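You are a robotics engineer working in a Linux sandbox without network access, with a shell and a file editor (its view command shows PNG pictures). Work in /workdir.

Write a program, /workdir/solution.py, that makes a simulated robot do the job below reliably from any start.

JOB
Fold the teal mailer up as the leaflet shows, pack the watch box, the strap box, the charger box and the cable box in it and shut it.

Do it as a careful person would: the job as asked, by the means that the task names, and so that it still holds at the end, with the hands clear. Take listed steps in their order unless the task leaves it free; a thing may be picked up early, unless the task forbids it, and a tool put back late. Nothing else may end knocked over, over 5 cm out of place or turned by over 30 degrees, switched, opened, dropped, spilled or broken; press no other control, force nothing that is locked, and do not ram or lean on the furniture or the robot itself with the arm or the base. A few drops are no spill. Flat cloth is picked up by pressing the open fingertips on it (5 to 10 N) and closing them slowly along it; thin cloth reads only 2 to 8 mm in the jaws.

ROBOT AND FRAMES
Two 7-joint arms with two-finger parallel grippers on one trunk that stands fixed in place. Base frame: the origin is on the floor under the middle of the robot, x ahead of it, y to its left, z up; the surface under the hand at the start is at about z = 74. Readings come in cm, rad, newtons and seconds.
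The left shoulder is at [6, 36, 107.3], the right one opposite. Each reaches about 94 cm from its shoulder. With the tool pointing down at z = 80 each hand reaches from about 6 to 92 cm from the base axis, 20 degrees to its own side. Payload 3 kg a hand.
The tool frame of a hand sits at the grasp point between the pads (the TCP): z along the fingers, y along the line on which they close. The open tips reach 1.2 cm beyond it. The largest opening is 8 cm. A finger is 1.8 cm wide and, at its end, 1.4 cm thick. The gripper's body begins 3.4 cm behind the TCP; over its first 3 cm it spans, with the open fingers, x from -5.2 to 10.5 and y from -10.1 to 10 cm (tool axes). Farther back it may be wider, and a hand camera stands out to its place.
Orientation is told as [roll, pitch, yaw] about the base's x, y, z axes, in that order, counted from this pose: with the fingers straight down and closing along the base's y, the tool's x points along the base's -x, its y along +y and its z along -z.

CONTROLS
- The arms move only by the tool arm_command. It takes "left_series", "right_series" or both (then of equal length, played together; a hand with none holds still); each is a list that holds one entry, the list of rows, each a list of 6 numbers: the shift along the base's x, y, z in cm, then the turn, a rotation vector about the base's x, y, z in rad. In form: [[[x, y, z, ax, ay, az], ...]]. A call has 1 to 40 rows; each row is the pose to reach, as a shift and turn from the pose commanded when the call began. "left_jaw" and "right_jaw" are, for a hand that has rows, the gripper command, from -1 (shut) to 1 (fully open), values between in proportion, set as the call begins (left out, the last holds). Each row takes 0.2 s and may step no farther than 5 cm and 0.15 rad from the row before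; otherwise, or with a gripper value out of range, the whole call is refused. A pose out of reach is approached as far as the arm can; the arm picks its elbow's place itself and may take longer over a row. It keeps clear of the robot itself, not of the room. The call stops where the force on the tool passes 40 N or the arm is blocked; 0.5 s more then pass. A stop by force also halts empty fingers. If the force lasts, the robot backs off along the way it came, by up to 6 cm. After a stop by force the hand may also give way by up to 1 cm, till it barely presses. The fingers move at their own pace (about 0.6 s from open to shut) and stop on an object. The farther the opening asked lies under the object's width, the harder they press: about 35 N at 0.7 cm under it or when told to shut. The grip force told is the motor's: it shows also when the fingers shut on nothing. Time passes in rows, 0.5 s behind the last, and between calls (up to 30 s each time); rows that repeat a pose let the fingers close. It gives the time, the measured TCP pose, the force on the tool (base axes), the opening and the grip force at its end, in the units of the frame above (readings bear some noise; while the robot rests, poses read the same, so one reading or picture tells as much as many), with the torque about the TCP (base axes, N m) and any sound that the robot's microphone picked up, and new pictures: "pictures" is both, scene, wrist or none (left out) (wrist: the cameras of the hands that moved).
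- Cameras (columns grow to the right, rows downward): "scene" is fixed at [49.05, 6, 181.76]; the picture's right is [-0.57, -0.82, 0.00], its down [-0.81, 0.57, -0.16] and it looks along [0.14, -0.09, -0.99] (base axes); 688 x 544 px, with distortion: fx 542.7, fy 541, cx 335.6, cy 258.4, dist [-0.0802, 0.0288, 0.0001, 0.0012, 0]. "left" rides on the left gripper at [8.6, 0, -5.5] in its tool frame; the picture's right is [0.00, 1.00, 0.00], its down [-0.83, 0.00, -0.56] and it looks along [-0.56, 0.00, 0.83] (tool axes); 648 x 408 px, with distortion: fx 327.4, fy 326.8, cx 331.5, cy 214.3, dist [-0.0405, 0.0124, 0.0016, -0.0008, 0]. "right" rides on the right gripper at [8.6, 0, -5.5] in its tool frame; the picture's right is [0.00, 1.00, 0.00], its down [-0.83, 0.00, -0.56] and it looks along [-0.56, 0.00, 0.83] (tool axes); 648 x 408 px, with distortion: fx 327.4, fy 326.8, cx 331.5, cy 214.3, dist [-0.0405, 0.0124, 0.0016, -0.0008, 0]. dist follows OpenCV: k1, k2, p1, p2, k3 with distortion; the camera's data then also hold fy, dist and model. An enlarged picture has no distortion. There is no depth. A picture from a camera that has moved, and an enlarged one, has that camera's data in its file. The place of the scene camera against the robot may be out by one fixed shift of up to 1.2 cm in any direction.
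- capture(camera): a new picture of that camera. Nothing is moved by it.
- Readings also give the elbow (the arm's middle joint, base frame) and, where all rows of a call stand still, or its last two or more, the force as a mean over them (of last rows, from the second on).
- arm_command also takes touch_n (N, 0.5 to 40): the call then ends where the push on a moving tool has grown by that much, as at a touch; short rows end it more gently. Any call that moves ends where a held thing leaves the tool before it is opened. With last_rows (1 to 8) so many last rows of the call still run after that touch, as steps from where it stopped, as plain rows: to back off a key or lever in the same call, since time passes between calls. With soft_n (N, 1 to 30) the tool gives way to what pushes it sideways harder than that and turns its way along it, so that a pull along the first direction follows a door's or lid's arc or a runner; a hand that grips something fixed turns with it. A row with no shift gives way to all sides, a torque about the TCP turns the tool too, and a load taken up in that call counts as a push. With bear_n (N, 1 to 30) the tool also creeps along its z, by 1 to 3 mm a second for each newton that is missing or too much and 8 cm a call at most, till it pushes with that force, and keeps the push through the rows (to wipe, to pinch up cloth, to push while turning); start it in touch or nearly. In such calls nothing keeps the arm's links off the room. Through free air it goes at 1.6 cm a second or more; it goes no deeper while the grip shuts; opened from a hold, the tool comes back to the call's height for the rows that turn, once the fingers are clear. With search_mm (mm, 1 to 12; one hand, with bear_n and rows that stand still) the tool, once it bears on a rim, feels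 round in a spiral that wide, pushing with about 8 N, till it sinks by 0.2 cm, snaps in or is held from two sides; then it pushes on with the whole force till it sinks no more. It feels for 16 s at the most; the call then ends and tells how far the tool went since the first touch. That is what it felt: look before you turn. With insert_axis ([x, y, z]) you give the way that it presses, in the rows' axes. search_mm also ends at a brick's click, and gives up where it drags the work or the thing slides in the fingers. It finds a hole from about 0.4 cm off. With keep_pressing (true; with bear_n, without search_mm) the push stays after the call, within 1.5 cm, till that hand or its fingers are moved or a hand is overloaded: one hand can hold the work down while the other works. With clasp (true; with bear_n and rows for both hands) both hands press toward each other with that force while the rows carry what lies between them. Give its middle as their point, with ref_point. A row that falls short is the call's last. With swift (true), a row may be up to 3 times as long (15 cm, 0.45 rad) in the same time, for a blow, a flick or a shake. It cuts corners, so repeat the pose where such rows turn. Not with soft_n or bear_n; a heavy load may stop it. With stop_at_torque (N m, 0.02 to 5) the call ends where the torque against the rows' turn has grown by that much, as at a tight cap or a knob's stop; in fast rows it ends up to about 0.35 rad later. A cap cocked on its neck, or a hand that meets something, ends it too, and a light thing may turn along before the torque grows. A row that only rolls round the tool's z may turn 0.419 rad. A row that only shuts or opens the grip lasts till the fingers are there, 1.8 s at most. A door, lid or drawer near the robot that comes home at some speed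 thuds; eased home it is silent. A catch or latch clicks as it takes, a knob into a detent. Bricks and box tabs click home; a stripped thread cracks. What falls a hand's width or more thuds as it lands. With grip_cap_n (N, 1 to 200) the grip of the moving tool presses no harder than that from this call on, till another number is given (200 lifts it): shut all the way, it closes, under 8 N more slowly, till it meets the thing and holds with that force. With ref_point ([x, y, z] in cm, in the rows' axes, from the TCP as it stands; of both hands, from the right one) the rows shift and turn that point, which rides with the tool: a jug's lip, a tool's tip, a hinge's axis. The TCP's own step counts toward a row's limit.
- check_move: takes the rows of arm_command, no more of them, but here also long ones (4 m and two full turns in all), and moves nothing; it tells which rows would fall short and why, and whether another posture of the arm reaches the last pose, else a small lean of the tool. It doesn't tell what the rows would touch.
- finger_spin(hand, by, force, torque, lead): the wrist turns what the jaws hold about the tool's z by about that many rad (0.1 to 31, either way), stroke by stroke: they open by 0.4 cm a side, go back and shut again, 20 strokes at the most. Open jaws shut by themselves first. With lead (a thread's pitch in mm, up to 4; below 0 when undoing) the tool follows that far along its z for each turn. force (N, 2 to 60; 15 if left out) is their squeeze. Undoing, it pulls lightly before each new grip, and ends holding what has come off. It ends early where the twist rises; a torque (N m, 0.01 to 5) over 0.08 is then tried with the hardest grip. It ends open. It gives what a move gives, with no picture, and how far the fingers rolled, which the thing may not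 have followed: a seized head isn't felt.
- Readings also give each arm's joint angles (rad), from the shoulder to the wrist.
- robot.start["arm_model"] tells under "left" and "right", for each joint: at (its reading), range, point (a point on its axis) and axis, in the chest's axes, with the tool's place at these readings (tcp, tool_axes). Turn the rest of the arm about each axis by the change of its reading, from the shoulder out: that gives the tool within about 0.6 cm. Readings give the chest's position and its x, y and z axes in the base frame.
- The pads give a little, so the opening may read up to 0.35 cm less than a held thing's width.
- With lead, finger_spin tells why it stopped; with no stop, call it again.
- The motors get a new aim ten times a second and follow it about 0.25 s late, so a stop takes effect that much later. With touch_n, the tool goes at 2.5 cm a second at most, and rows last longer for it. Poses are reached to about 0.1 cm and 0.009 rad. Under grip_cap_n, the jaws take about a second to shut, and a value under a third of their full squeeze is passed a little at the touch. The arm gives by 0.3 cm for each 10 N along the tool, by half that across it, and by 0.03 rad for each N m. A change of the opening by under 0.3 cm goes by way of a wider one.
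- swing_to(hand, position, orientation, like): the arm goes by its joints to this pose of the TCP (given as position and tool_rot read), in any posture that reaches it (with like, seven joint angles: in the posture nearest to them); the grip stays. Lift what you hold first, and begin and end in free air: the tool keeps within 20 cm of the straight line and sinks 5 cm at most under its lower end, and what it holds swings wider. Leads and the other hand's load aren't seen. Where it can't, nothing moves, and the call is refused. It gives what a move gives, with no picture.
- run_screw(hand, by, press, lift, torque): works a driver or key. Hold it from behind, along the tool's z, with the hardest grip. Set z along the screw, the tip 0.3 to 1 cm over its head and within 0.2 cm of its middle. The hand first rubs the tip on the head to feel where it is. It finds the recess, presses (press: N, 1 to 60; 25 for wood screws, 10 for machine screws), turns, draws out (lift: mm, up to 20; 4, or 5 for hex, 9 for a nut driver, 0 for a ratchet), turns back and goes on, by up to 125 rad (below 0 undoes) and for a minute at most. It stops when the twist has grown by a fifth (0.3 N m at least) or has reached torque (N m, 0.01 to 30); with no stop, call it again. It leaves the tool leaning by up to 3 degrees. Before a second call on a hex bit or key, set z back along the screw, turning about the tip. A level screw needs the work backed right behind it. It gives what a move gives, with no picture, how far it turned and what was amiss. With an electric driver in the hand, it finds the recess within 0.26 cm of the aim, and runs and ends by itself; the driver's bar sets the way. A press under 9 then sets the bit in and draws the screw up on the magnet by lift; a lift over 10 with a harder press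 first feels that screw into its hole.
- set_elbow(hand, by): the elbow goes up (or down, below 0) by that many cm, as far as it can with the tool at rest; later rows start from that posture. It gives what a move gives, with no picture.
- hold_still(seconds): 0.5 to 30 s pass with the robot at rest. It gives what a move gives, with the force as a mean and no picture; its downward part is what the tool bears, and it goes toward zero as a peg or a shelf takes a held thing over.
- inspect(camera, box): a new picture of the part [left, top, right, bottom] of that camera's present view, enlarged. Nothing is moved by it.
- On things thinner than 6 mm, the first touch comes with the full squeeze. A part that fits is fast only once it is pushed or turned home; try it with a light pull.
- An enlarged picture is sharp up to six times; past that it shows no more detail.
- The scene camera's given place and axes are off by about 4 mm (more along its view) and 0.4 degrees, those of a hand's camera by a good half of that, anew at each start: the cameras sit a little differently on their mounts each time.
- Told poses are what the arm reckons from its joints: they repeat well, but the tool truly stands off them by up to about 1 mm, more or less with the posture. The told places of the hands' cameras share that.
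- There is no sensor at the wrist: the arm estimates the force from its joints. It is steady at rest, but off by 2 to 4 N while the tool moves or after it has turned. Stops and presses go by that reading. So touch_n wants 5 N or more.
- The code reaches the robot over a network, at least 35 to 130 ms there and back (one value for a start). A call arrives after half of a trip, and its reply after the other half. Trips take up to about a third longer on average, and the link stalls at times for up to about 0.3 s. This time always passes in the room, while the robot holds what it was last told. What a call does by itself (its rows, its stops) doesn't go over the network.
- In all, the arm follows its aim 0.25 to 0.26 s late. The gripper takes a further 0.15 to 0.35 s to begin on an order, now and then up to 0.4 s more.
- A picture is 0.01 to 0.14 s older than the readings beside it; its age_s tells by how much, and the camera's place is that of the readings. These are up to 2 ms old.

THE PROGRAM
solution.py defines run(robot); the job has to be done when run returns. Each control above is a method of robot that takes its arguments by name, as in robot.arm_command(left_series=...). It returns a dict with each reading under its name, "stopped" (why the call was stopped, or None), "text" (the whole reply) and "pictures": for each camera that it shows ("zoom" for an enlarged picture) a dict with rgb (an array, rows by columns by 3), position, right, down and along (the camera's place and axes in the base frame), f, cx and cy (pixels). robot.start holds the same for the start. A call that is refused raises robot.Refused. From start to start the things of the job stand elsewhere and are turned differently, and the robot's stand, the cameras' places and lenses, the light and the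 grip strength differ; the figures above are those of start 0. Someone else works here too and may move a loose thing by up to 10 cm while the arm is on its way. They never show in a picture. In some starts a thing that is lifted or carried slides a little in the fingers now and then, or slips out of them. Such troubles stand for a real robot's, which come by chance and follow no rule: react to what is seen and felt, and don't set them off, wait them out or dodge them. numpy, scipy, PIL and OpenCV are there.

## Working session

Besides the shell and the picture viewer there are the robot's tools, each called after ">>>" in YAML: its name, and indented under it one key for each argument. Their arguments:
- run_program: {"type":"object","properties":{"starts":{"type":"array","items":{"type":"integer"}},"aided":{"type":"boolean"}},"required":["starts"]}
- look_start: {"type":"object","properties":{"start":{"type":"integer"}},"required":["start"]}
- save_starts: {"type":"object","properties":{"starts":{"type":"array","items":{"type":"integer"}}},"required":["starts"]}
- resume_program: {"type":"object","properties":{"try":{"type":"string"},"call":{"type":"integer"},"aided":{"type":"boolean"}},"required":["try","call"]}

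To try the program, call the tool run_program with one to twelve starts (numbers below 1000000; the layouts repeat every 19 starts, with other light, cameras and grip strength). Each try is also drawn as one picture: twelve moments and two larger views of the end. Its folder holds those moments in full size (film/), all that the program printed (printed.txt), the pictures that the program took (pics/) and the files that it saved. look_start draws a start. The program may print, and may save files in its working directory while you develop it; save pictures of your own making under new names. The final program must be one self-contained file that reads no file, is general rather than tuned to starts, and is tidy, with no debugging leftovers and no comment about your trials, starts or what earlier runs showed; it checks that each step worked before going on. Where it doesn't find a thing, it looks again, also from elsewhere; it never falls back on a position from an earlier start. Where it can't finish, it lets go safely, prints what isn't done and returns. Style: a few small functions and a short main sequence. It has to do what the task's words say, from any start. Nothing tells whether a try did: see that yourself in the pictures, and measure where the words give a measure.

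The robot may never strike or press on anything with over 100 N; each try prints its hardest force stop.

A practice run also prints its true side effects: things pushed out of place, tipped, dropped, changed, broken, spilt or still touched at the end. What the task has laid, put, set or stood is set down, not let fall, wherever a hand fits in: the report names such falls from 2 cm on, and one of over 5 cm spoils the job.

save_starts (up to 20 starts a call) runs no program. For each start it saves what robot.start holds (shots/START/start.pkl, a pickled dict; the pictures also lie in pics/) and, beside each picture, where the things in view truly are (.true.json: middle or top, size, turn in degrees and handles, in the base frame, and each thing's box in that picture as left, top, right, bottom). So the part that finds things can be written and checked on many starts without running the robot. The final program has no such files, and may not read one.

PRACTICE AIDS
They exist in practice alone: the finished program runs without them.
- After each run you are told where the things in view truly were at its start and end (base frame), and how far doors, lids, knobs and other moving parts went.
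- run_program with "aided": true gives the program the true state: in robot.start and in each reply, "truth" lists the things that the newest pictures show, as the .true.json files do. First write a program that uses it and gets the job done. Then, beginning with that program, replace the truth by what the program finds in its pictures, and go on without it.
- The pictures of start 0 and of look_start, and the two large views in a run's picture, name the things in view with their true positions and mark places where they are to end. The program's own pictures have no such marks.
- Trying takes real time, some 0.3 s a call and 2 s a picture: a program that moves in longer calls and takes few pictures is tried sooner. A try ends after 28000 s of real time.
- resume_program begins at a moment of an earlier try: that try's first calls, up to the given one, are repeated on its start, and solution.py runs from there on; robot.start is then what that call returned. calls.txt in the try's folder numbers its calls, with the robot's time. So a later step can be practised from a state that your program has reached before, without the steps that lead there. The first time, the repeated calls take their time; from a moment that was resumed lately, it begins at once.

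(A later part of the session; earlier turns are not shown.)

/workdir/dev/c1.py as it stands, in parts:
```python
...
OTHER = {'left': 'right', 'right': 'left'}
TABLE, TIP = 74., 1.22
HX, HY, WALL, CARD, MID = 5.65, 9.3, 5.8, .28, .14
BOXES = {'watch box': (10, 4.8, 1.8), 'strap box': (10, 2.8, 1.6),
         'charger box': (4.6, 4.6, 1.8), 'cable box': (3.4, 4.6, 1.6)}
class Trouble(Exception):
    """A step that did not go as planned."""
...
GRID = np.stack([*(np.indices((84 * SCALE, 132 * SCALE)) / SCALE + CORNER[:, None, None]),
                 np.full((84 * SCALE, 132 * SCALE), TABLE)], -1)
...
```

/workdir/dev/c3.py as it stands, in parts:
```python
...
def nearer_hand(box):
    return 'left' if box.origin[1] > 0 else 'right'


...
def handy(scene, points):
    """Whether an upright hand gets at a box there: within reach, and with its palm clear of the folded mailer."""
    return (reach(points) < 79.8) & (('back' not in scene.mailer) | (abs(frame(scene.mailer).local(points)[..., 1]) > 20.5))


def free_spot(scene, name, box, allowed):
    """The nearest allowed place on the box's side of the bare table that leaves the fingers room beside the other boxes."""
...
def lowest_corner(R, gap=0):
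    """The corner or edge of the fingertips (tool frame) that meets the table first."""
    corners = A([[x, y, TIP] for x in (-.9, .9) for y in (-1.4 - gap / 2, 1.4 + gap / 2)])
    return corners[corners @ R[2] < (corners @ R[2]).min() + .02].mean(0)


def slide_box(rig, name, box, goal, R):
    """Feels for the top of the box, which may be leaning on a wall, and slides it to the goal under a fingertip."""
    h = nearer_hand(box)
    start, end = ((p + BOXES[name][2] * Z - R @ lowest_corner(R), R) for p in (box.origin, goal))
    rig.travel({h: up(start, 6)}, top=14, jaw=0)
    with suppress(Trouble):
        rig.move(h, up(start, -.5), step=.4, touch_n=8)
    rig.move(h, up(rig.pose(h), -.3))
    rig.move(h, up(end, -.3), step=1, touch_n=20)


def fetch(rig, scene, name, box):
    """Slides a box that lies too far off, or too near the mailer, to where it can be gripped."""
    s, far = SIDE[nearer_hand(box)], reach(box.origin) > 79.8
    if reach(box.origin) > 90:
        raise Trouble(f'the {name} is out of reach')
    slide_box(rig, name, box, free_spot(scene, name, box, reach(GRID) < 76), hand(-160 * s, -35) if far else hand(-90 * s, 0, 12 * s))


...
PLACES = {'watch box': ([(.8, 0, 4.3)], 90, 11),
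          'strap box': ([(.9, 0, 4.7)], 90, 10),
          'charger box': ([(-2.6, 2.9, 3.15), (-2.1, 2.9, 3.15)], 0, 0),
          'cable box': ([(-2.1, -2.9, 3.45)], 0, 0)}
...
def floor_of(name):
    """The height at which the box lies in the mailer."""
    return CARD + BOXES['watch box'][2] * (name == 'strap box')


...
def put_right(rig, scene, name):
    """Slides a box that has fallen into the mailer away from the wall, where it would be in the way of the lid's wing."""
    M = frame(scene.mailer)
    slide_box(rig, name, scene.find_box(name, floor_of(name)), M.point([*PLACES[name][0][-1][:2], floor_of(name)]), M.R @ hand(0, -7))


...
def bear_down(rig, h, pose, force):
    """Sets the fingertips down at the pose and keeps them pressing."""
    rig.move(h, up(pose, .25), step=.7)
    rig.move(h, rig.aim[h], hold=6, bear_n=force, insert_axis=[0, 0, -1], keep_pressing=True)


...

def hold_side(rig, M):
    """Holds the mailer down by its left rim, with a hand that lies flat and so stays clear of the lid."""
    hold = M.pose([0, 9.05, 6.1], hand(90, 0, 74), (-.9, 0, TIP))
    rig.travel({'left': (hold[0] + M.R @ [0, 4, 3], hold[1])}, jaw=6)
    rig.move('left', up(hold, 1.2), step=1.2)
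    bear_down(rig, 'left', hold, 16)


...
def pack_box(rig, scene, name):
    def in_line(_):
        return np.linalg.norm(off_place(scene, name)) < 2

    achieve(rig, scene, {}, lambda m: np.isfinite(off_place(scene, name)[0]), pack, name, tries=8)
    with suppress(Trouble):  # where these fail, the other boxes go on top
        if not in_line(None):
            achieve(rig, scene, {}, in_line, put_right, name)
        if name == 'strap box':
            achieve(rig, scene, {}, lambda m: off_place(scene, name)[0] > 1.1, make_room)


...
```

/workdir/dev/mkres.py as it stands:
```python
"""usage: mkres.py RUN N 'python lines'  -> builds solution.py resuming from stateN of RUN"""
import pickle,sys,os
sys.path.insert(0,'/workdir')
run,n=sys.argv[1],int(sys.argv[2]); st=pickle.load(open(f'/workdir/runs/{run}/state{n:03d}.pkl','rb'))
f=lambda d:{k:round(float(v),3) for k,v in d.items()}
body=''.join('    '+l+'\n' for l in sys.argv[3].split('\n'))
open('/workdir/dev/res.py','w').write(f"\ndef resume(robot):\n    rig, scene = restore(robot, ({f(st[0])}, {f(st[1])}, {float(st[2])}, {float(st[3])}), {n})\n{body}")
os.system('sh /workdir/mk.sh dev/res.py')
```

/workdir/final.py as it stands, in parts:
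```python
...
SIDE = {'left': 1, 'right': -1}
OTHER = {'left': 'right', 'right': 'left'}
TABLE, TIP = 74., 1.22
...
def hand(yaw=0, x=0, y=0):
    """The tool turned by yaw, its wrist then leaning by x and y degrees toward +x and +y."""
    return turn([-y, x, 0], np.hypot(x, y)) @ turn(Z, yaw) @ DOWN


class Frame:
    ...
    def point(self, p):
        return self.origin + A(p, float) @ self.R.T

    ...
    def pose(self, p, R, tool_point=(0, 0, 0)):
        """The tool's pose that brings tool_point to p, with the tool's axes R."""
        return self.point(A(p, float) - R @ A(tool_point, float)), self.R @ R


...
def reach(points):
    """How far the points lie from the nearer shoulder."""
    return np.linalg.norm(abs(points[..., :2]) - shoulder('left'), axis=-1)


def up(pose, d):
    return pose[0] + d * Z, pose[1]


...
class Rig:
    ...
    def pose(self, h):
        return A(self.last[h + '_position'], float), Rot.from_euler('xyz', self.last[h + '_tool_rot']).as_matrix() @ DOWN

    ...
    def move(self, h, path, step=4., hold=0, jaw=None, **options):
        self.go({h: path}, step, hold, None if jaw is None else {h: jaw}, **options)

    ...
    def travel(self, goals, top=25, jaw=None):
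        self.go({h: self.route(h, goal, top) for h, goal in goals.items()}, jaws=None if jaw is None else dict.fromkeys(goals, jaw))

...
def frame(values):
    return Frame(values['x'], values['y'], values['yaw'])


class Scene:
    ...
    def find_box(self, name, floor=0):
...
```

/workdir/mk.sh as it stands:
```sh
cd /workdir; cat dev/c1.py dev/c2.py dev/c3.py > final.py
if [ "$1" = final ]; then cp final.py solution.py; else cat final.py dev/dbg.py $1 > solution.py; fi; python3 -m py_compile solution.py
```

```bash
cd /workdir; grep -E 'DROP|slide_box|PRINT|@@ box|@@ END|@@ look' runs/071_start313/log.txt | cut -c1-230 | sed -n '12,90p'
```

```text
@@ box charger box (78.9,-34.2,-0.8) err=(-0.46,-0.03,-0.8)
@@ box charger box (79.2,-34.2,-0.9) err=(-0.23,-0.02,-0.9)
@@ box3 charger box (79.5,-34.3,1.7) err=(0.15,-0.07,1.7)
@@ DROP charger box 5.9
@@ PRINT pack: test drop
@@ look4 #306 (57.8,-0.3,-0.8) err=(-0.18,-0.08,-0.8)  miss=0.20 1.5s
@@ box charger box (53.9,-19.7,0.8) err=(-0.93,0.47,1.8)
@@ box charger box (54.6,-20.1,-4.2) err=(-0.22,0.11,-3.2)
@@ box watch box NONE
#307 slide_box:584 t=967 R p=[-3.45,-19.26,9.17] F=[4,2,2] || 
#308 slide_box:586 t=971 R p=[-3.41,-19.22,3.19] F=[-2,0,1] STOP:stopped in row 17 (right hand): the force on the tool changed by as much as was asked; the || 
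#309 slide_box:587 t=972 R p=[-3.4,-19.21,3.18] F=[-4,-1,8] || 
#310 slide_box:588 t=974 R p=[-3.44,-22.75,3.19] F=[2,4,6] || charger=(54.8,-23.7,z0.9,-91) 
@@ PRINT pack: the charger box had to be slid to a better place first
@@ look5 #314 (57.7,-0.3,-0.8) err=(-0.25,-0.09,-0.8)  miss=0.19 1.4s
@@ box charger box (54.6,-23.6,-8.3) err=(-0.15,0.19,-7.3)
@@ box charger box (54.6,-23.7,-5.0) err=(-0.09,0.10,-4.0)
@@ box6 charger box (54.9,-23.7,0.0) err=(0.20,0.05,1.0)
@@ look7 #329 (57.7,-0.3,-0.8) err=(-0.28,-0.07,-0.8)  miss=0.19 1.5s
@@ box charger box (56.1,2.5,83.5) err=(0.56,-0.18,-5.5)
@@ box charger box (56.1,2.5,83.5) err=(0.56,-0.18,-5.5)
@@ box cable box (74.0,-24.4,-12.6) err=(-0.56,0.00,5.4)
@@ box8 cable box (74.8,-24.5,161.6) err=(0.16,-0.05,-0.4)
@@ DROP cable box -5.9
@@ PRINT pack: test drop
@@ look9 #341 (57.8,-0.3,-0.8) err=(-0.23,-0.08,-0.8)  miss=0.17 1.3s
@@ box cable box (54.7,-6.4,8.4) err=(-0.26,-0.28,8.4)
@@ box cable box (54.7,-6.4,8.4) err=(-0.26,-0.28,8.4)
#342 slide_box:584 t=1046 R p=[-2.47,-6.16,8.88] F=[-2,0,0] || 
#343 slide_box:586 t=1050 R p=[-2.49,-6.15,3.24] F=[1,-1,2] STOP:stopped in row 17 (right hand): the force on the tool changed by as much as was asked; the || 
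#344 slide_box:587 t=1051 R p=[-2.49,-6.15,3.23] F=[-2,-2,8] || 
#345 slide_box:588 t=1053 R p=[-2.43,-5.46,3.24] F=[0,1,2] STOP:stopped in row 3 (right hand): the force on the tool changed by as much as was asked; the  || teal=(58.5,1.1,z0.1,0) watch=(61.5,1.0,z1.2,-90) strap=(61.4,1.3,z2.9,90
@@ PRINT put_right: a move was stopped (stopped in row 3 (right hand): the force on the tool changed by as much as was asked; the commanded pose now lies on the row's line, as far along as the tool got)
@@ look10 #349 (58.4,1.0,-1.3) err=(-0.08,-0.06,-1.3)  miss=0.19 1.5s
@@ box cable box NONE
@@ box cable box NONE
@@ box cable box (55.8,-4.9,-10.5) err=(0.28,-0.04,-9.5)
#356 slide_box:584 t=1072 R p=[-1.93,-6.06,8.86] F=[1,0,1] || 
#357 slide_box:586 t=1076 R p=[-2.07,-6.12,3.26] F=[0,0,-1] STOP:stopped in row 17 (right hand): the force on the tool changed by as much as was asked; the || 
#358 slide_box:587 t=1077 R p=[-2.06,-6.12,3.26] F=[-2,-2,6] || 
#359 slide_box:588 t=1078 R p=[-1.79,-5.35,3.24] F=[0,2,1] w=1.4 STOP:stopped in row 2 (right hand): the force on the tool passed its limit at 40 N (the reading || teal=(58.5,0.7,z0.1,0) watch=(61.5,0.7,z1.2,-90) strap=(61.4,0.9,z
@@ PRINT put_right: a move was stopped (stopped in row 2 (right hand): the force on the tool passed its limit at 40 N (the readings are from after the stop); the commanded pose is now the measured one)
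@@ look11 #363 (58.4,0.6,-0.9) err=(-0.11,-0.14,-0.9)  miss=0.21 1.5s
@@ box cable box (55.3,-5.6,10.1) err=(-0.22,-0.27,10.1)
#364 slide_box:584 t=1091 R p=[-2.45,-6.2,8.86] F=[1,0,0] || 
#365 slide_box:586 t=1095 R p=[-2.58,-6.2,3.24] F=[-3,0,1] STOP:stopped in row 17 (right hand): the force on the tool changed by as much as was asked; the || 
#366 slide_box:587 t=1096 R p=[-2.58,-6.2,3.23] F=[-4,-1,7] || 
#367 slide_box:588 t=1098 R p=[-2.21,-5.04,3.23] F=[1,-4,6] || teal=(59.3,2.7,z0.1,0) watch=(62.3,2.7,z1.2,-90) strap=(62.2,2.9,z2.9,90) charger=(56.8,5.7,z1.2,-91) cable=(56.5,-2.6,z1.1,-1) 
@@ look12 #371 (59.2,2.6,-0.7) err=(-0.11,-0.15,-0.7)  miss=0.19 1.3s
@@ box cable box (56.3,-2.9,11.9) err=(-0.10,-0.30,12.9)
#372 slide_box:584 t=1111 R p=[-2.28,-5.58,8.88] F=[1,1,-1] || 
#373 slide_box:586 t=1115 R p=[-2.26,-5.58,3.26] F=[-1,-2,0] STOP:stopped in row 17 (right hand): the force on the tool changed by as much as was asked; the || 
#374 slide_box:587 t=1116 R p=[-2.24,-5.59,3.25] F=[-3,-4,6] || 
#375 slide_box:588 t=1118 R p=[-2.23,-5.37,3.24] F=[-1,0,1] STOP:stopped in row 4 (right hand): the force on the tool changed by as much as was asked; the  || teal=(59.9,4.4,z0.1,0) watch=(62.8,4.4,z1.2,-90) strap=(62.8,4.6,z2.9,9
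@@ PRINT put_right: a move was stopped (stopped in row 4 (right hand): the force on the tool changed by as much as was asked; the commanded pose now lies on the row's line, as far along as the tool got)
@@ look13 #379 (59.8,4.2,-0.6) err=(-0.05,-0.16,-0.6)  miss=0.21 1.3s
@@ box cable box NONE
@@ box cable box NONE
@@ box cable box (57.3,-0.9,-6.0) err=(0.33,-0.03,-6.0)
@@ look14 #404 (59.9,4.4,179.5) err=(-0.02,0.04,179.5) lid=88 flap=90 back=94 front=103 miss=0.22 6.2s
@@ END real 379s {'teal': [59.9, 4.4, 74.1, 0.0, 0.0], 'watch': [62.8, 4.4, 75.2, -90.0, 0.0], 'strap': [62.8, 4.6, 76.9, 90.0, 0.0], 'charger': [57.4, 7.4, 75.2, -91.0, 0.0], 'cable': [57.0, -0.8, 75.1, -1.0, 0.0], 'RlidW': 94, '
```

View /workdir/runs/071_start313/film.png

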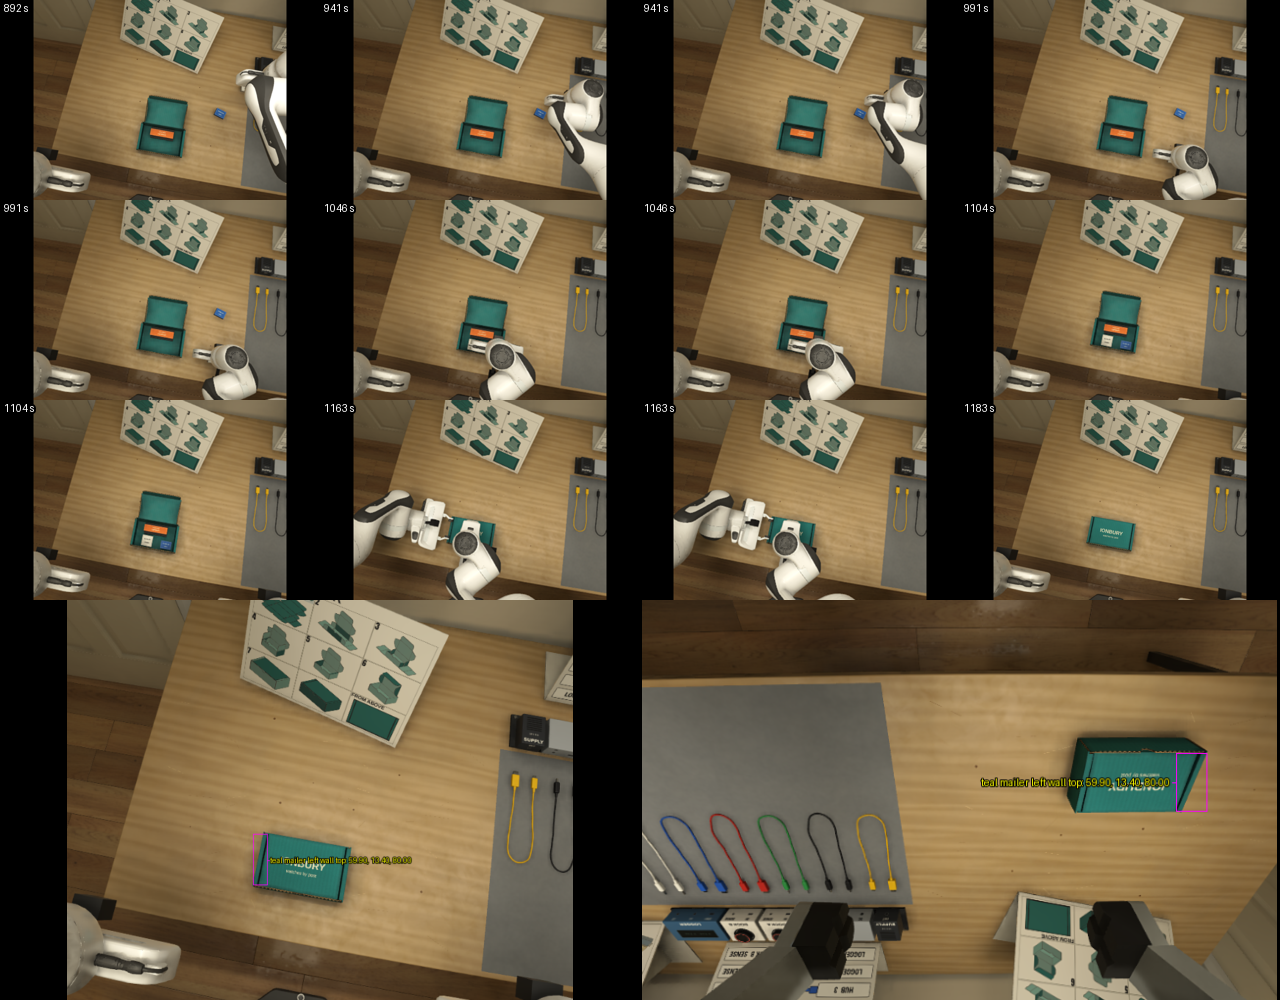

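```bash
cd /workdir && python3 dev/mkres.py 065_start216 280 "scene.mount = dict.fromkeys(scene.mount, 0)
scene.find_table()
scene.find_mailer()
PLACES['cable box'] = ([(-2.4, -4.2, 3.45)], 0, 0)
attempt(rig, pack, rig, scene, 'cable box')
def T(n):
    c = DBG.things[n]; return Frame(c[0], c[1], c[3])
for tag, R, holder, y in (('A', hand(90, -6), 0, -1.5), ('A2', hand(90, -6), 0, -5.9), ('B', hand(90, -6), 1, -5.9), ('B2', hand(90, -6), 1, -2.9), ('D', hand(90, -6, 6), 1, -5.9), ('D2', hand(90, -6, 6), 0, -2.9)):
    scene.survey()
    M = T('teal'); box = T('cable'); box = Frame(*box.values)
    LOG('@@ VARIANT', tag, M.values.round(1), M.local(box.origin).round(1))
    globals()['nearer_hand'] = lambda b: 'right'
    try:
        if holder: hold_side(rig, M)
        box.origin = box.origin + CARD * Z
        slide_box(rig, 'cable box', box, M.point([-2.4, y, CARD]), M.R @ R)
    except Trouble as t: print('TROUBLE', str(t)[:90])
    rig.let_go()
scene.survey()
LOG('@@ VARIANT end', T('teal').values.round(1), T('teal').local(T('cable').origin).round(1))"
```

```text
(no output)
```

>>> resume_program:
  try: "068_start313"
  call: 355
  aided: true

```text
start 313: the program ran to its end; ended at 1099 s after 84 calls; force stops 0; side effects: none; picture: runs/072_start313/film.png
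truly, at the start (base frame, cm): teal mailer middle [74.4, 6.3, 74.1], turned 91.0 degrees; watch box middle [56.8, 37.7, 74.9], turned -68.0 degrees; teal mailer inside top [74.0, 6.3, 74.3], turned 91.0 degrees; strap box middle [75.1, 35.1, 74.8], turned -146.0 degrees; charger box middle [83.8, -20.7, 74.9], turned -105.0 degrees; cable box middle [74.6, -24.4, 74.8], turned -108.0 degrees; teal mailer right lid wing middle [57.2, 16.4, 74.1], turned to 0.0 degrees (shut 90.0, open 0.0); teal mailer right back ear middle [65.8, 17.7, 74.1], turned to 0.0 degrees (shut 90.0, open 0.0); teal mailer right inner wall middle [74.2, 25.0, 74.1], turned to 0.0 degrees (shut 90.0, open 0.0); teal mailer right wall top middle [74.2, 21.8, 74.1], turned to 0.0 degrees (shut 90.0, open 0.0); teal mailer right outer wall middle [74.2, 18.5, 74.1], turned to -0.0 degrees (shut 90.0, open 0.0); teal mailer left lid wing middle [57.5, -4.3, 74.1], turned to 0.0 degrees (shut 90.0, open 0.0); teal mailer left back ear middle [66.2, -5.3, 74.1], turned to 0.0 degrees (shut 90.0, open 0.0); teal mailer left inner wall middle [74.7, -12.4, 74.1], turned to 0.0 degrees (shut 90.0, open 0.0); teal mailer left wall top middle [74.6, -9.2, 74.1], turned to 0.0 degrees (shut 90.0, open 0.0); teal mailer lid middle [57.5, 6.0, 74.1], turned to -0.0 degrees (shut 90.0, open 0.0)
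truly, at the end (base frame, cm): teal mailer middle [58.0, 2.0, 74.1], turned -87.0 degrees; watch box middle [61.0, 2.1, 75.2], turned -87.0 degrees; teal mailer inside top [58.4, 2.1, 74.3], turned -87.0 degrees; strap box middle [60.9, 2.4, 76.9], turned 92.0 degrees; charger box middle [89.2, -35.1, 74.9], turned -90.0 degrees; cable box middle [55.8, -3.6, 75.1], turned -89.0 degrees; teal mailer left wall top middle [57.6, 11.0, 80.0], turned to 87.5 degrees (shut 90.0, open 0.0)
truly, parts that move: teal mailer right lid wing turns from 90 (shut) to 0 (open) degrees: 0 at the start, 0 to 94.2 on the way, 88.7 at the end; teal mailer right back ear turns from 90 (shut) to 0 (open) degrees: 0 at the start, 0 to 89.5 on the way, 89.5 at the end; teal mailer right inner wall turns from 90 (shut) to 0 (open) degrees: 0 at the start, 0 to 90.6 on the way, 90.6 at the end; teal mailer right wall top turns from 90 (shut) to 0 (open) degrees: 0 at the start, 0 to 88.7 on the way, 88.6 at the end; teal mailer right outer wall turns from 90 (shut) to 0 (open) degrees: -0 at the start, -0 to 89.5 on the way, 89.5 at the end; teal mailer left lid wing turns from 90 (shut) to 0 (open) degrees: 0 at the start, 0 to 97 on the way, 96.9 at the end; teal mailer left back ear turns from 90 (shut) to 0 (open) degrees: 0 at the start, 0 to 0 on the way, 0 at the end; teal mailer left inner wall turns from 90 (shut) to 0 (open) degrees: 0 at the start, 0 to 91.9 on the way, 91.7 at the end
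TROUBLE a move was stopped (stopped in row 3 (right hand): the force on the tool changed by as muc
```

```bash
cd /workdir; grep -E 'VARIANT|slide_box|PRINT|bear_down|let_go.*teal' runs/072_start313/log.txt | cut -c1-250 | sed 's/STOP:stopped in/STOP/; s/the force on the tool//'
```

```text
@@ VARIANT A [57.6 -1.3  3. ] [-2.7 -3.5  0. ]
#300 slide_box:584 t=934 R p=[-1.41,-3.41,9.29] F=[3,1,3] || 
#301 slide_box:586 t=939 R p=[-1.39,-3.45,3.27] F=[1,2,1] STOP row 17 (right hand):  changed by as much as was asked; the || 
#302 slide_box:587 t=939 R p=[-1.38,-3.45,3.27] F=[-1,1,7] || 
#303 slide_box:588 t=941 R p=[-1.52,-3.01,3.27] F=[-1,0,0] STOP row 3 (right hand):  changed by as much as was asked; the  || teal=(57.8,0.1,z0.1,3) watch=(60.8,0.2,z1.2,-87) strap=(60.7,0.5,z2.9,93) cable=(55.3,-3.4,z
@@ PRINT TROUBLE a move was stopped (stopped in row 3 (right hand):  changed by as muc
@@ VARIANT A2 [57.8  0.1  3. ] [-2.7 -3.5  0. ]
#308 slide_box:584 t=955 R p=[-1.39,-3.42,9.29] F=[0,-1,0] || 
#309 slide_box:586 t=959 R p=[-1.36,-3.42,3.27] F=[0,0,1] STOP row 17 (right hand):  changed by as much as was asked; the || 
#310 slide_box:587 t=960 R p=[-1.36,-3.42,3.27] F=[0,-1,6] || 
#311 slide_box:588 t=962 R p=[-1.26,-5.52,3.26] F=[-2,1,6] || teal=(57.9,-0.2,z0.1,3) watch=(60.9,-0.1,z1.2,-87) strap=(60.8,0.2,z2.9,93) cable=(55.6,-4.7,z1.1,0) 
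@@ VARIANT B [57.9 -0.2  3. ] [-2.5 -4.4  0. ]
#318 bear_down:795 t=979 L p=[0.02,9.99,7.57] F=[-4,3,0] w=5.94 || 
#319 bear_down:796 t=981 L p=[-0.05,9.91,7.25] F=[-7,4,16] w=5.96 || 
#320 slide_box:584 t=987 R p=[-1.4,-4.34,9.31] F=[0,1,0] || 
#321 slide_box:586 t=991 R p=[-1.41,-4.37,3.27] F=[-1,0,-1] STOP row 17 (right hand):  changed by as much as was asked; the || 
#322 slide_box:587 t=992 R p=[-1.34,-4.35,3.25] F=[-2,-2,5] || 
#323 slide_box:588 t=993 R p=[-1.19,-5.59,3.25] F=[0,6,6] || cable=(55.9,-5.9,z1.1,0) 
@@ VARIANT B2 [58.  -0.2  3. ] [-2.4 -5.8  0. ]
#332 bear_down:795 t=1016 L p=[0.01,9.94,7.53] F=[-3,3,0] w=5.94 || 
#333 bear_down:796 t=1018 L p=[0.07,9.84,7.27] F=[-7,3,15] w=5.96 || 
#334 slide_box:584 t=1024 R p=[-1.25,-5.76,9.21] F=[0,0,0] || 
#335 slide_box:586 t=1028 R p=[-1.2,-5.77,3.29] F=[1,0,0] STOP row 17 (right hand):  changed by as much as was asked; the || 
#336 slide_box:587 t=1029 R p=[-1.19,-5.77,3.27] F=[0,-1,6] || 
#337 slide_box:588 t=1030 R p=[-1.03,-3.02,3.27] F=[0,-5,8] || cable=(55.9,-3.5,z1.1,0) 
@@ VARIANT D [58.  -0.2  3. ] [-2.4 -3.1  0. ]
#345 bear_down:795 t=1051 L p=[0.01,9.95,7.47] F=[-4,3,-1] w=5.94 || 
#346 bear_down:796 t=1053 L p=[0.05,9.85,7.25] F=[-7,3,16] w=5.99 || 
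#347 slide_box:584 t=1059 R p=[-1.05,-3.84,9.33] F=[-1,0,0] || 
#348 slide_box:586 t=1063 R p=[-1.09,-3.86,3.37] F=[0,-2,1] STOP row 17 (right hand):  changed by as much as was asked; the || 
#349 slide_box:587 t=1064 R p=[-1.08,-3.84,3.37] F=[-2,-4,6] || 
#350 slide_box:588 t=1066 R p=[-1.04,-6.41,3.34] F=[1,5,5] || cable=(56.0,-5.9,z1.1,1) 
@@ VARIANT D2 [58.  -0.2  3. ] [-2.4 -5.7  0. ]
#356 slide_box:584 t=1083 R p=[-1.05,-6.49,9.28] F=[0,2,-1] || 
#357 slide_box:586 t=1087 R p=[-1.04,-6.47,3.35] F=[0,0,1] STOP row 17 (right hand):  changed by as much as was asked; the || 
#358 slide_box:587 t=1088 R p=[-1.04,-6.47,3.34] F=[-2,-2,8] || 
#359 slide_box:588 t=1090 R p=[-1.25,-5.95,3.33] F=[0,-5,7] || teal=(58.0,2.0,z0.1,3) watch=(61.0,2.1,z1.2,-87) strap=(60.9,2.4,z2.9,92) cable=(55.9,-3.7,z1.1,0) 
@@ VARIANT end [58.  2.  3.] [-2.5 -5.5  0. ]
```

```bash
cd /workdir && python3 - <<'EOF'
def sub(f,a,b,n=1):
    s=open(f).read(); assert s.count(a)==n,(f,a,s.count(a)); open(f,'w').write(s.replace(a,b))
f='dev/c3.py'
sub(f,'''def hold_side(rig, M):
    """Holds the mailer down by its left rim, with a hand that lies flat and so stays clear of the lid."""
    hold = M.pose([0, 9.05, 6.1], hand(90, 0, 74), (-.9, 0, TIP))
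    rig.travel({'left': (hold[0] + M.R @ [0, 4, 3], hold[1])}, jaw=6)
    rig.move('left', up(hold, 1.2), step=1.2)
    bear_down(rig, 'left', hold, 16)
''','''def hold_side(rig, M, h):
    """Holds the mailer down by its rim, with a hand that lies flat and so stays clear of the lid."""
    s = SIDE[h]
    hold = M.pose([0, 9.05 * s, 6.1], hand(90 * s, 0, 74 * s), (-.9, 0, TIP))
    rig.travel({h: (hold[0] + M.R @ [0, 4 * s, 3], hold[1])}, jaw=6)
    rig.move(h, up(hold, 1.2), step=1.2)
    bear_down(rig, h, hold, 16)
''')
sub(f,'    hold_side(rig, M)\n',"    hold_side(rig, M, 'left')\n",2)
sub(f,'''    """Slides a box that has fallen into the mailer away from the wall, where it would be in the way of the lid's wing."""
    M = frame(scene.mailer)
    slide_box(rig, name, scene.find_box(name, floor_of(name)), M.point([*PLACES[name][0][-1][:2], floor_of(name)]), M.R @ hand(0, -7))
''','''    """Slides a box that lies astray in the mailer to its place, out of the way of the other boxes and the lid's wings."""
    M, box = frame(scene.mailer), scene.find_box(name, floor_of(name))
    h = nearer_hand(box)
    hold_side(rig, M, OTHER[h])
    slide_box(rig, name, box, M.point([*PLACES[name][0][-1][:2], floor_of(name)]), M.R @ hand(-90 * SIDE[h], -6))
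''')
EOF
python3 dev/mkres.py 065_start216 280 "DROPS = {'watch box': [5], 'strap box': [4], 'charger box': [-5.9]}
$(cat dev/drops.txt)"
```

```text
(no output)
```

>>> resume_program:
  try: "065_start216"
  call: 280
  aided: true

```text
start 216: the program crashed; ended at 1240 s after 229 calls; force stops 4, the hardest at 40 N; side effects: po charger was dropped, not set down; watch box was let fall 5 cm into its place; charger box was let fall 7 cm into its place; picture: runs/073_start216/film.png
truly, at the start (base frame, cm): teal mailer middle [60.5, -2.0, 74.1], turned -90.0 degrees; watch box middle [71.3, 37.6, 74.9], turned -13.0 degrees; teal mailer inside top [60.9, -2.0, 74.3], turned -90.0 degrees; strap box middle [61.7, 29.5, 74.8], turned -75.0 degrees; charger box middle [54.2, -35.3, 74.9], turned 171.0 degrees; cable box middle [61.4, -28.6, 74.8], turned 145.0 degrees; teal mailer right inner wall middle [60.5, -20.6, 74.1], turned to 0.0 degrees (shut 90.0, open 0.0); teal mailer right wall top middle [60.5, -17.5, 74.1], turned to 0.0 degrees (shut 90.0, open 0.0); teal mailer left inner wall middle [60.5, 16.7, 74.1], turned to 0.0 degrees (shut 90.0, open 0.0); teal mailer left wall top middle [60.5, 13.5, 74.1], turned to 0.0 degrees (shut 90.0, open 0.0); teal mailer right front ear middle [52.1, -13.5, 74.1], turned to -0.0 degrees (shut 90.0, open 0.0); teal mailer right outer wall middle [60.5, -14.2, 74.1], turned to -0.0 degrees (shut 90.0, open 0.0); teal mailer left front ear middle [52.1, 9.5, 74.1], turned to -0.0 degrees (shut 90.0, open 0.0); teal mailer left outer wall middle [60.5, 10.3, 74.1], turned to -0.0 degrees (shut 90.0, open 0.0); teal mailer right back ear middle [68.9, -13.5, 74.1], turned to 0.0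 degrees (shut 90.0, open 0.0); teal mailer left back ear middle [68.9, 9.5, 74.1], turned to 0.0 degrees (shut 90.0, open 0.0)
truly, at the end (base frame, cm): teal mailer middle [59.3, 0.5, 74.1], turned -91.0 degrees; watch box middle [58.0, 4.0, 75.2], turned -91.0 degrees; teal mailer inside top [59.7, 0.5, 74.3], turned -91.0 degrees; strap box middle [61.9, 1.1, 75.7], turned -89.0 degrees; charger box middle [56.9, -3.3, 75.2], turned 179.0 degrees; cable box middle [57.4, -2.4, 76.9], turned 90.0 degrees
truly, parts that move: teal mailer right inner wall turns from 90 (shut) to 0 (open) degrees: 0 at the start, 0 to 90.3 on the way, 90.1 at the end; teal mailer right wall top turns from 90 (shut) to 0 (open) degrees: 0 at the start, 0 to 89.3 on the way, 89.2 at the end; teal mailer left inner wall turns from 90 (shut) to 0 (open) degrees: 0 at the start, 0 to 91.3 on the way, 86.8 at the end; teal mailer left wall top turns from 90 (shut) to 0 (open) degrees: 0 at the start, 0 to 93.3 on the way, 93 at the end; teal mailer right front ear turns from 90 (shut) to 0 (open) degrees: -0 at the start, -0 to -0 on the way, -0 at the end; teal mailer right outer wall turns from 90 (shut) to 0 (open) degrees: -0 at the start, -0 to 90.4 on the way, 89.5 at the end; teal mailer left front ear turns from 90 (shut) to 0 (open) degrees: -0 at the start, -0 to -0 on the way, -0 at the end; teal mailer left outer wall turns from 90 (shut) to 0 (open) degrees: -0 at the start, -0 to 90.4 on the way, 89.5 at the end
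w lies on the row's line, as far along as the tool got)
pack: test drop
make_room: a move was stopped (stopped in row 8 (right hand): the force on the tool changed by as much as was asked; the commanded pose now lies on the row's line, as far along as the tool got)
make_room: a move was stopped (stopped in row 8 (right hand): the force on the tool changed by as much as was asked; the commanded pose now lies on the row's line, as far along as the tool got)
make_room: a move was stopped (stopped in row 7 (right hand): the force on the tool passed its limit at 40 N (the readings are from after the stop); the commanded pose is now the measured one)
make_room: a move was stopped (stopped in row 8 (right hand): the force on the tool passed its limit at 40 N (the readings are from after the stop); the commanded pose is now the measured one)
pack: test drop
put_right: a move was stopped (stopped in row 3 (right hand): the force on the tool passed its limit at 40 N (the readings are from after the stop); the commanded pose is now the measured one)
put_right: a move was stopped (stopped in row 7 (right hand): the force on the tool changed by as much as was asked; the commanded pose now lies on the row's line, as far along as the tool got)
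put_right: a move was stopped (stopped in row 4 (right hand): the force on the tool changed by as much as was asked; the commanded pose now lies on the row's line, as far along as the tool got)
put_right: a move was stopped (stopped in row 5 (right hand): the force on the tool passed its limit at 40 N (the readings are from after the stop); the commanded pose is now the measured one)
Traceback (most recent call last):
  File "solution.py", line 1269, in run
    try: (resume if 'resume' in globals() else _run)(Spy(robot))
         ~~~~~~~~~~~~~~~~~~~~~~~~~~~~~~~~~~~~~~~~~~~^^^^^^^^^^^^
  File "solution.py", line 1294, in resume
    achieve(rig, scene, {'lid': 90, 'flap': 90, 'back': 90, 'front': 90}, lambda m: m['lid'] > 82, shut_lid, tries=1)
    ~~~~~~~^^^^^^^^^^^^^^^^^^^^^^^^^^^^^^^^^^^^^^^^^^^^^^^^^^^^^^^^^^^^^^^^^^^^^^^^^^^^^^^^^^^^^^^^^^^^^^^^^^^^^^^^^^
  File "solution.py", line 1138, in achieve
    raise Trouble(f'{" ".join([action.__name__, *arguments])} did not work')
<run_path>.Trouble: shut_lid did not work
```

```bash
cd /workdir; grep -E 'DROP|slide_box|PRINT|@@ box.*(watch|strap|charger)|bear_down:.*F=.*1[0-9]\]' runs/073_start216/log.txt | sed 's/STOP:stopped in/STOP/; s/the force on the tool//; s/changed by as much as was asked; the/touch/' | cut -c1-200 | uniq | head -90
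```

```text
@@ box watch box (71.5,37.7,167.1) err=(0.19,0.09,0.1)
@@ box2 watch box (71.4,37.9,163.5) err=(0.11,0.30,-3.5)
@@ DROP watch box 5
@@ PRINT pack: test drop
@@ box watch box (58.7,5.5,71.2) err=(1.46,0.84,-18.8)
#298 bear_down:798 t=726 R p=[0.18,-9.97,7.22] F=[-1,-8,18] w=6.02 || 
#299 slide_box:584 t=731 L p=[1.2,5.39,9.18] F=[-2,0,0] || 
#300 slide_box:586 t=733 L p=[1.2,5.45,8.08] F=[1,1,1] STOP row 5 (left hand):  touch c || 
#301 slide_box:587 t=734 L p=[1.21,5.43,8.05] F=[0,2,6] || 
#302 slide_box:588 t=735 L p=[1.41,4.61,7.38] F=[2,-4,3] STOP row 2 (left hand):  touch c || 
@@ PRINT put_right: a move was stopped (stopped in row 2 (left hand):  touch commanded pose now lies on the row's line, as far along as the tool got)
@@ box watch box (58.7,6.0,71.2) err=(1.58,1.07,-18.8)
#311 bear_down:798 t=757 R p=[0.12,-9.96,7.27] F=[-3,-9,17] w=6.02 || 
#312 slide_box:584 t=762 L p=[1.26,5.81,9.14] F=[1,0,-1] || LlidW=95 
#313 slide_box:586 t=764 L p=[1.16,5.76,8.32] F=[-1,-1,2] STOP row 4 (left hand):  touch c || 
#314 slide_box:587 t=765 L p=[1.23,5.75,8.31] F=[0,-2,6] || 
#315 slide_box:588 t=766 L p=[1.39,5.38,7.97] F=[0,0,-1] STOP row 2 (left hand):  touch c || watch=(57.0,5.1,z4.2,-90,tilt40) 
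@@ PRINT put_right: a move was stopped (stopped in row 2 (left hand):  touch commanded pose now lies on the row's line, as far along as the tool got)
@@ box watch box (58.6,6.2,70.3) err=(1.58,1.06,-19.7)
#324 bear_down:798 t=788 R p=[0.19,-9.85,7.28] F=[1,-8,15] w=6.02 || 
#325 slide_box:584 t=793 L p=[1.11,6.01,9.16] F=[-1,-2,-3] || LlidW=92 
#326 slide_box:586 t=795 L p=[1.14,6.07,8.55] F=[1,1,0] STOP row 4 (left hand):  touch c || LlidW=90 
#327 slide_box:587 t=795 L p=[1.15,6.04,8.51] F=[0,2,6] || 
#328 slide_box:588 t=797 L p=[1.23,5.36,7.85] F=[0,-2,3] STOP row 2 (left hand):  touch c || watch=(57.0,5.5,z4.3,-90,tilt43) 
@@ PRINT put_right: a move was stopped (stopped in row 2 (left hand):  touch commanded pose now lies on the row's line, as far along as the tool got)
@@ box watch box (58.7,6.7,69.8) err=(1.72,1.21,-20.2)
#338 bear_down:798 t=820 R p=[0.31,-10.01,7.26] F=[-1,-8,18] w=6.02 || 
#339 slide_box:584 t=826 L p=[1.26,6.61,9.13] F=[-1,0,2] || LlidW=88 
#340 slide_box:586 t=827 L p=[1.25,6.54,8.92] F=[-1,-2,2] STOP row 3 (left hand):  touch c || watch=(57.0,5.1,z4.2,-90,tilt40) 
#341 slide_box:587 t=828 L p=[1.26,6.52,8.9] F=[0,-3,6] || 
#342 slide_box:588 t=832 L p=[2.28,0.12,3.36] F=[-1,8,6] || watch=(57.1,3.3,z1.2,-90) lid=-69 
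@@ box watch box (57.2,3.5,88.2) err=(0.08,0.21,-1.8)
@@ box strap box (62.0,29.7,104.1) err=(0.32,0.18,-0.9)
@@ box8 strap box (61.9,29.5,104.6) err=(0.19,-0.05,-0.4)
@@ DROP strap box 4
@@ PRINT pack: test drop
@@ box strap box (57.5,3.3,76.8) err=(0.79,-0.55,-10.2)
#363 bear_down:798 t=880 R p=[0.33,-9.93,7.25] F=[1,-9,16] w=6.02 || 
#364 slide_box:584 t=886 L p=[0.01,3.34,8.99] F=[-1,1,0] || 
#365 slide_box:586 t=888 L p=[0.05,3.35,7.33] F=[-1,-1,0] STOP row 7 (left hand):  touch c || strap=(56.8,3.8,z4.8,-91,tilt23) 
#366 slide_box:587 t=888 L p=[0.06,3.34,7.32] F=[-2,0,6] || 
#367 slide_box:588 t=891 L p=[2.37,-0.04,4.69] F=[0,-1,-1] || strap=(56.8,3.5,z2.9,-90) 
@@ box strap box (56.9,3.6,90.0) err=(0.09,0.23,0.0)
#376 bear_down:798 t=913 R p=[0.31,-9.93,7.24] F=[0,-8,15] w=6.02 || 
#377 slide_box:584 t=918 L p=[-0.47,3.57,8.89] F=[1,1,-1] || 
#378 slide_box:586 t=921 L p=[-0.54,3.59,5.17] F=[0,1,0] STOP row 12 (left hand):  touch  || 
#379 slide_box:587 t=922 L p=[-0.48,3.57,5.14] F=[-1,2,6] || 
#380 slide_box:588 t=925 L p=[2.62,0.1,5.13] F=[1,2,9] || watch=(57.5,2.6,z1.2,-90) strap=(59.8,0.0,z2.9,-89,tilt10) 
@@ box strap box (59.6,0.0,91.3) err=(0.04,0.02,0.3)
@@ PRINT make_room: a move was stopped (stopped in row 8 (right hand):  touch commanded pose now lies on the row's line, as far along as the tool got)
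@@ box strap box (59.8,0.2,90.7) err=(-0.01,0.15,-0.3)
@@ PRINT make_room: a move was stopped (stopped in row 8 (right hand):  touch commanded pose now lies on the row's line, as far along as the tool got)
@@ box strap box (59.9,0.1,90.3) err=(-0.02,0.14,0.3)
@@ PRINT make_room: a move was stopped (stopped in row 7 (right hand):  passed its limit at 40 N (the readings are from after the stop); the commanded pose is now the measured one)
@@ box strap box (59.9,0.1,91.0) err=(0.01,0.13,1.0)
@@ PRINT make_room: a move was stopped (stopped in row 8 (right hand):  passed its limit at 40 N (the readings are from after the stop); the commanded pose is now the measured one)
@@ box strap box (60.0,0.2,91.5) err=(-0.04,0.16,1.5)
@@ box charger box (54.2,-35.4,80.3) err=(0.00,-0.11,-0.7)
@@ box16 charger box (54.2,-35.4,79.6) err=(-0.01,-0.08,-1.4)
@@ DROP charger box -5.9
@@ PRINT pack: test drop
@@ box charger box (57.3,-5.1,3.7) err=(0.58,0.52,-4.3)
#427 bear_down:798 t=1032 L p=[0.13,9.8,7.36] F=[0,-1,15] w=5.99 || 
#428 slide_box:584 t=1037 R p=[-0.61,-5.14,9.09] F=[-1,5,-3] || 
#429 slide_box:586 t=1041 R p=[-0.56,-5.16,3.46] F=[0,0,0] STOP row 17 (right hand):  touch || watch=(57.9,2.9,z1.2,-90) strap=(59.9,-0.7,z4.5,-81,tilt45) 
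#430 slide_box:587 t=1042 R p=[-0.48,-5.15,3.44] F=[-1,0,6] || 
#431 slide_box:588 t=1044 R p=[-0.49,-4.25,3.47] F=[-1,0,1] STOP row 3 (right hand):  passed its limit at 40 N (the reading || watch=(57.9,3.6,z1.2,-89) strap=(60.1,-0.2,z4.7,-80,tilt50) charger=(56.9
@@ PRINT put_right: a move was stopped (stopped in row 3 (right hand):  passed its limit at 40 N (the readings are from after the stop); the commanded pose is now the measured one)
@@ box charger box (57.3,-4.9,5.1) err=(0.39,0.15,-2.9)
#440 bear_down:798 t=1066 L p=[0.25,9.91,7.32] F=[0,-1,16] w=5.99 || 
#441 slide_box:584 t=1071 R p=[-0.67,-5.03,9.16] F=[0,-1,-1] || 
#442 slide_box:586 t=1075 R p=[-0.68,-5.08,3.45] F=[0,0,1] STOP row 17 (right hand):  touch || 
#443 slide_box:587 t=1076 R p=[-0.64,-5.04,3.42] F=[-1,-1,7] || 
#444 slide_box:588 t=1079 R p=[-0.63,-0.06,3.43] F=[0,1,-1] STOP row 7 (right hand):  touch  || watch=(57.9,3.7,z1.2,-91) charger=(56.7,-3.6,z1.2,-179) Ltop=91 Lin=89 
@@ PRINT put_right: a move was stopped (stopped in row 7 (right hand):  touch commanded pose now lies on the row's line, as far along as the tool got)
@@ box charger box (57.2,-3.6,0.7) err=(0.54,0.04,-0.3)
#453 bear_down:798 t=1101 L p=[0.19,9.92,7.31] F=[1,-2,16] w=5.97 || 
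#454 slide_box:584 t=1107 R p=[-0.64,-3.75,9.21] F=[0,0,-1] || 
#455 slide_box:586 t=1111 R p=[-0.64,-3.8,3.45] F=[0,-1,0] STOP row 17 (right hand):  touch || 
#456 slide_box:587 t=1112 R p=[-0.64,-3.8,3.44] F=[-1,-2,6] || 
#457 slide_box:588 t=1114 R p=[-0.51,-1.71,3.43] F=[-1,2,2] STOP row 4 (right hand):  touch  || teal=(59.2,0.3,z0.1,-1) 
@@ PRINT put_right: a move was stopped (stopped in row 4 (right hand):  touch commanded pose now lies on the row's line, as far along as the tool got)
@@ box charger box (57.3,-3.4,-1.1) err=(0.47,0.08,-1.1)
#466 bear_down:798 t=1136 L p=[0.1,9.88,7.31] F=[0,-2,16] w=5.99 || 
#467 slide_box:584 t=1141 R p=[-0.59,-3.67,9.15] F=[-1,1,0] || 
#468 slide_box:586 t=1145 R p=[-0.57,-3.76,3.44] F=[1,-1,2] STOP row 17 (right hand):  touch || 
#469 slide_box:587 t=1146 R p=[-0.53,-3.75,3.45] F=[1,0,7] || 
#470 slide_box:588 t=1148 R p=[-0.54,-0.99,3.44] F=[-1,-2,2] STOP row 5 (right hand):  passed its limit at 40 N (the reading || watch=(58.0,4.0,z1.2,-91) strap=(61.8,1.1,z1.7,-89,tilt90) charger=(56.9
@@ PRINT put_right: a move was stopped (stopped in row 5 (right hand):  passed its limit at 40 N (the readings are from after the stop); the commanded pose is now the measured one)
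@@ box charger box (57.4,-3.2,-0.5) err=(0.46,0.07,0.5)
```

```bash
cd /workdir && python3 - <<'EOF'
def sub(f,a,b,n=1):
    s=open(f).read(); assert s.count(a)==n,(f,a,s.count(a)); open(f,'w').write(s.replace(a,b))
f='dev/c3.py'
sub(f,'''    """Slides a box that lies astray in the mailer to its place, out of the way of the other boxes and the lid's wings."""
    M, box = frame(scene.mailer), scene.find_box(name, floor_of(name))
    h = nearer_hand(box)
    hold_side(rig, M, OTHER[h])
    slide_box(rig, name, box, M.point([*PLACES[name][0][-1][:2], floor_of(name)]), M.R @ hand(-90 * SIDE[h], -6))
''','''    """Slides a box that lies astray in the mailer to its place; a long one by its outer end, which may rest on the rim."""
    M, box = frame(scene.mailer), scene.find_box(name, floor_of(name))
    h = nearer_hand(box)
    outward = M.R @ Y * SIDE[h] * 2.5 * (BOXES[name][0] > 5)
    goal = M.point([*PLACES[name][0][-1][:2], floor_of(name)])
    hold_side(rig, M, OTHER[h])
    slide_box(rig, h, name, box.origin + outward, goal + outward, M.R @ hand(-90 * SIDE[h], -6))
''')
sub(f,'''def slide_box(rig, name, box, goal, R):
    """Feels for the top of the box, which may be leaning on a wall, and slides it to the goal under a fingertip."""
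    h = nearer_hand(box)
    start, end = ((p + BOXES[name][2] * Z - R @ lowest_corner(R), R) for p in (box.origin, goal))
''','''def slide_box(rig, h, name, spot, goal, R):
    """Feels for the top of the box, which may be leaning on a wall, and slides it from the spot to the goal under a fingertip."""
    start, end = ((p + BOXES[name][2] * Z - R @ lowest_corner(R), R) for p in (spot, goal))
''')
sub(f,'''    s, far = SIDE[nearer_hand(box)], reach(box.origin) > 79.8
    if reach(box.origin) > 90:
        raise Trouble(f'the {name} is out of reach')
    slide_box(rig, name, box, free_spot(scene, name, box, reach(GRID) < 76), hand(-160 * s, -35) if far else hand(-90 * s, 0, 12 * s))
''','''    h, distance = nearer_hand(box), reach(box.origin)
    if distance > 90:
        raise Trouble(f'the {name} is out of reach')
    R = hand(-160 * SIDE[h], -35) if distance > REACH else hand(-90 * SIDE[h], 0, 12 * SIDE[h])
    slide_box(rig, h, name, box.origin, free_spot(scene, name, box, reach(GRID) < REACH - 3.8), R)
''')
sub(f,'(reach(points) < 79.8)','(reach(points) < REACH)')
sub('dev/c1.py','TABLE, TIP = 74., 1.22','TABLE, TIP, REACH = 74., 1.22, 79.8')
sub(f,'in_line, put_right, name)','in_line, put_right, name, tries=6)')
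EOF
python3 dev/mkres.py 065_start216 280 "DROPS = {'watch box': [5], 'charger box': [-5.9]}
$(sed 's/, shut_lid, tries=1)/, shut_lid)/' dev/drops.txt)"
```

```text
(no output)
```

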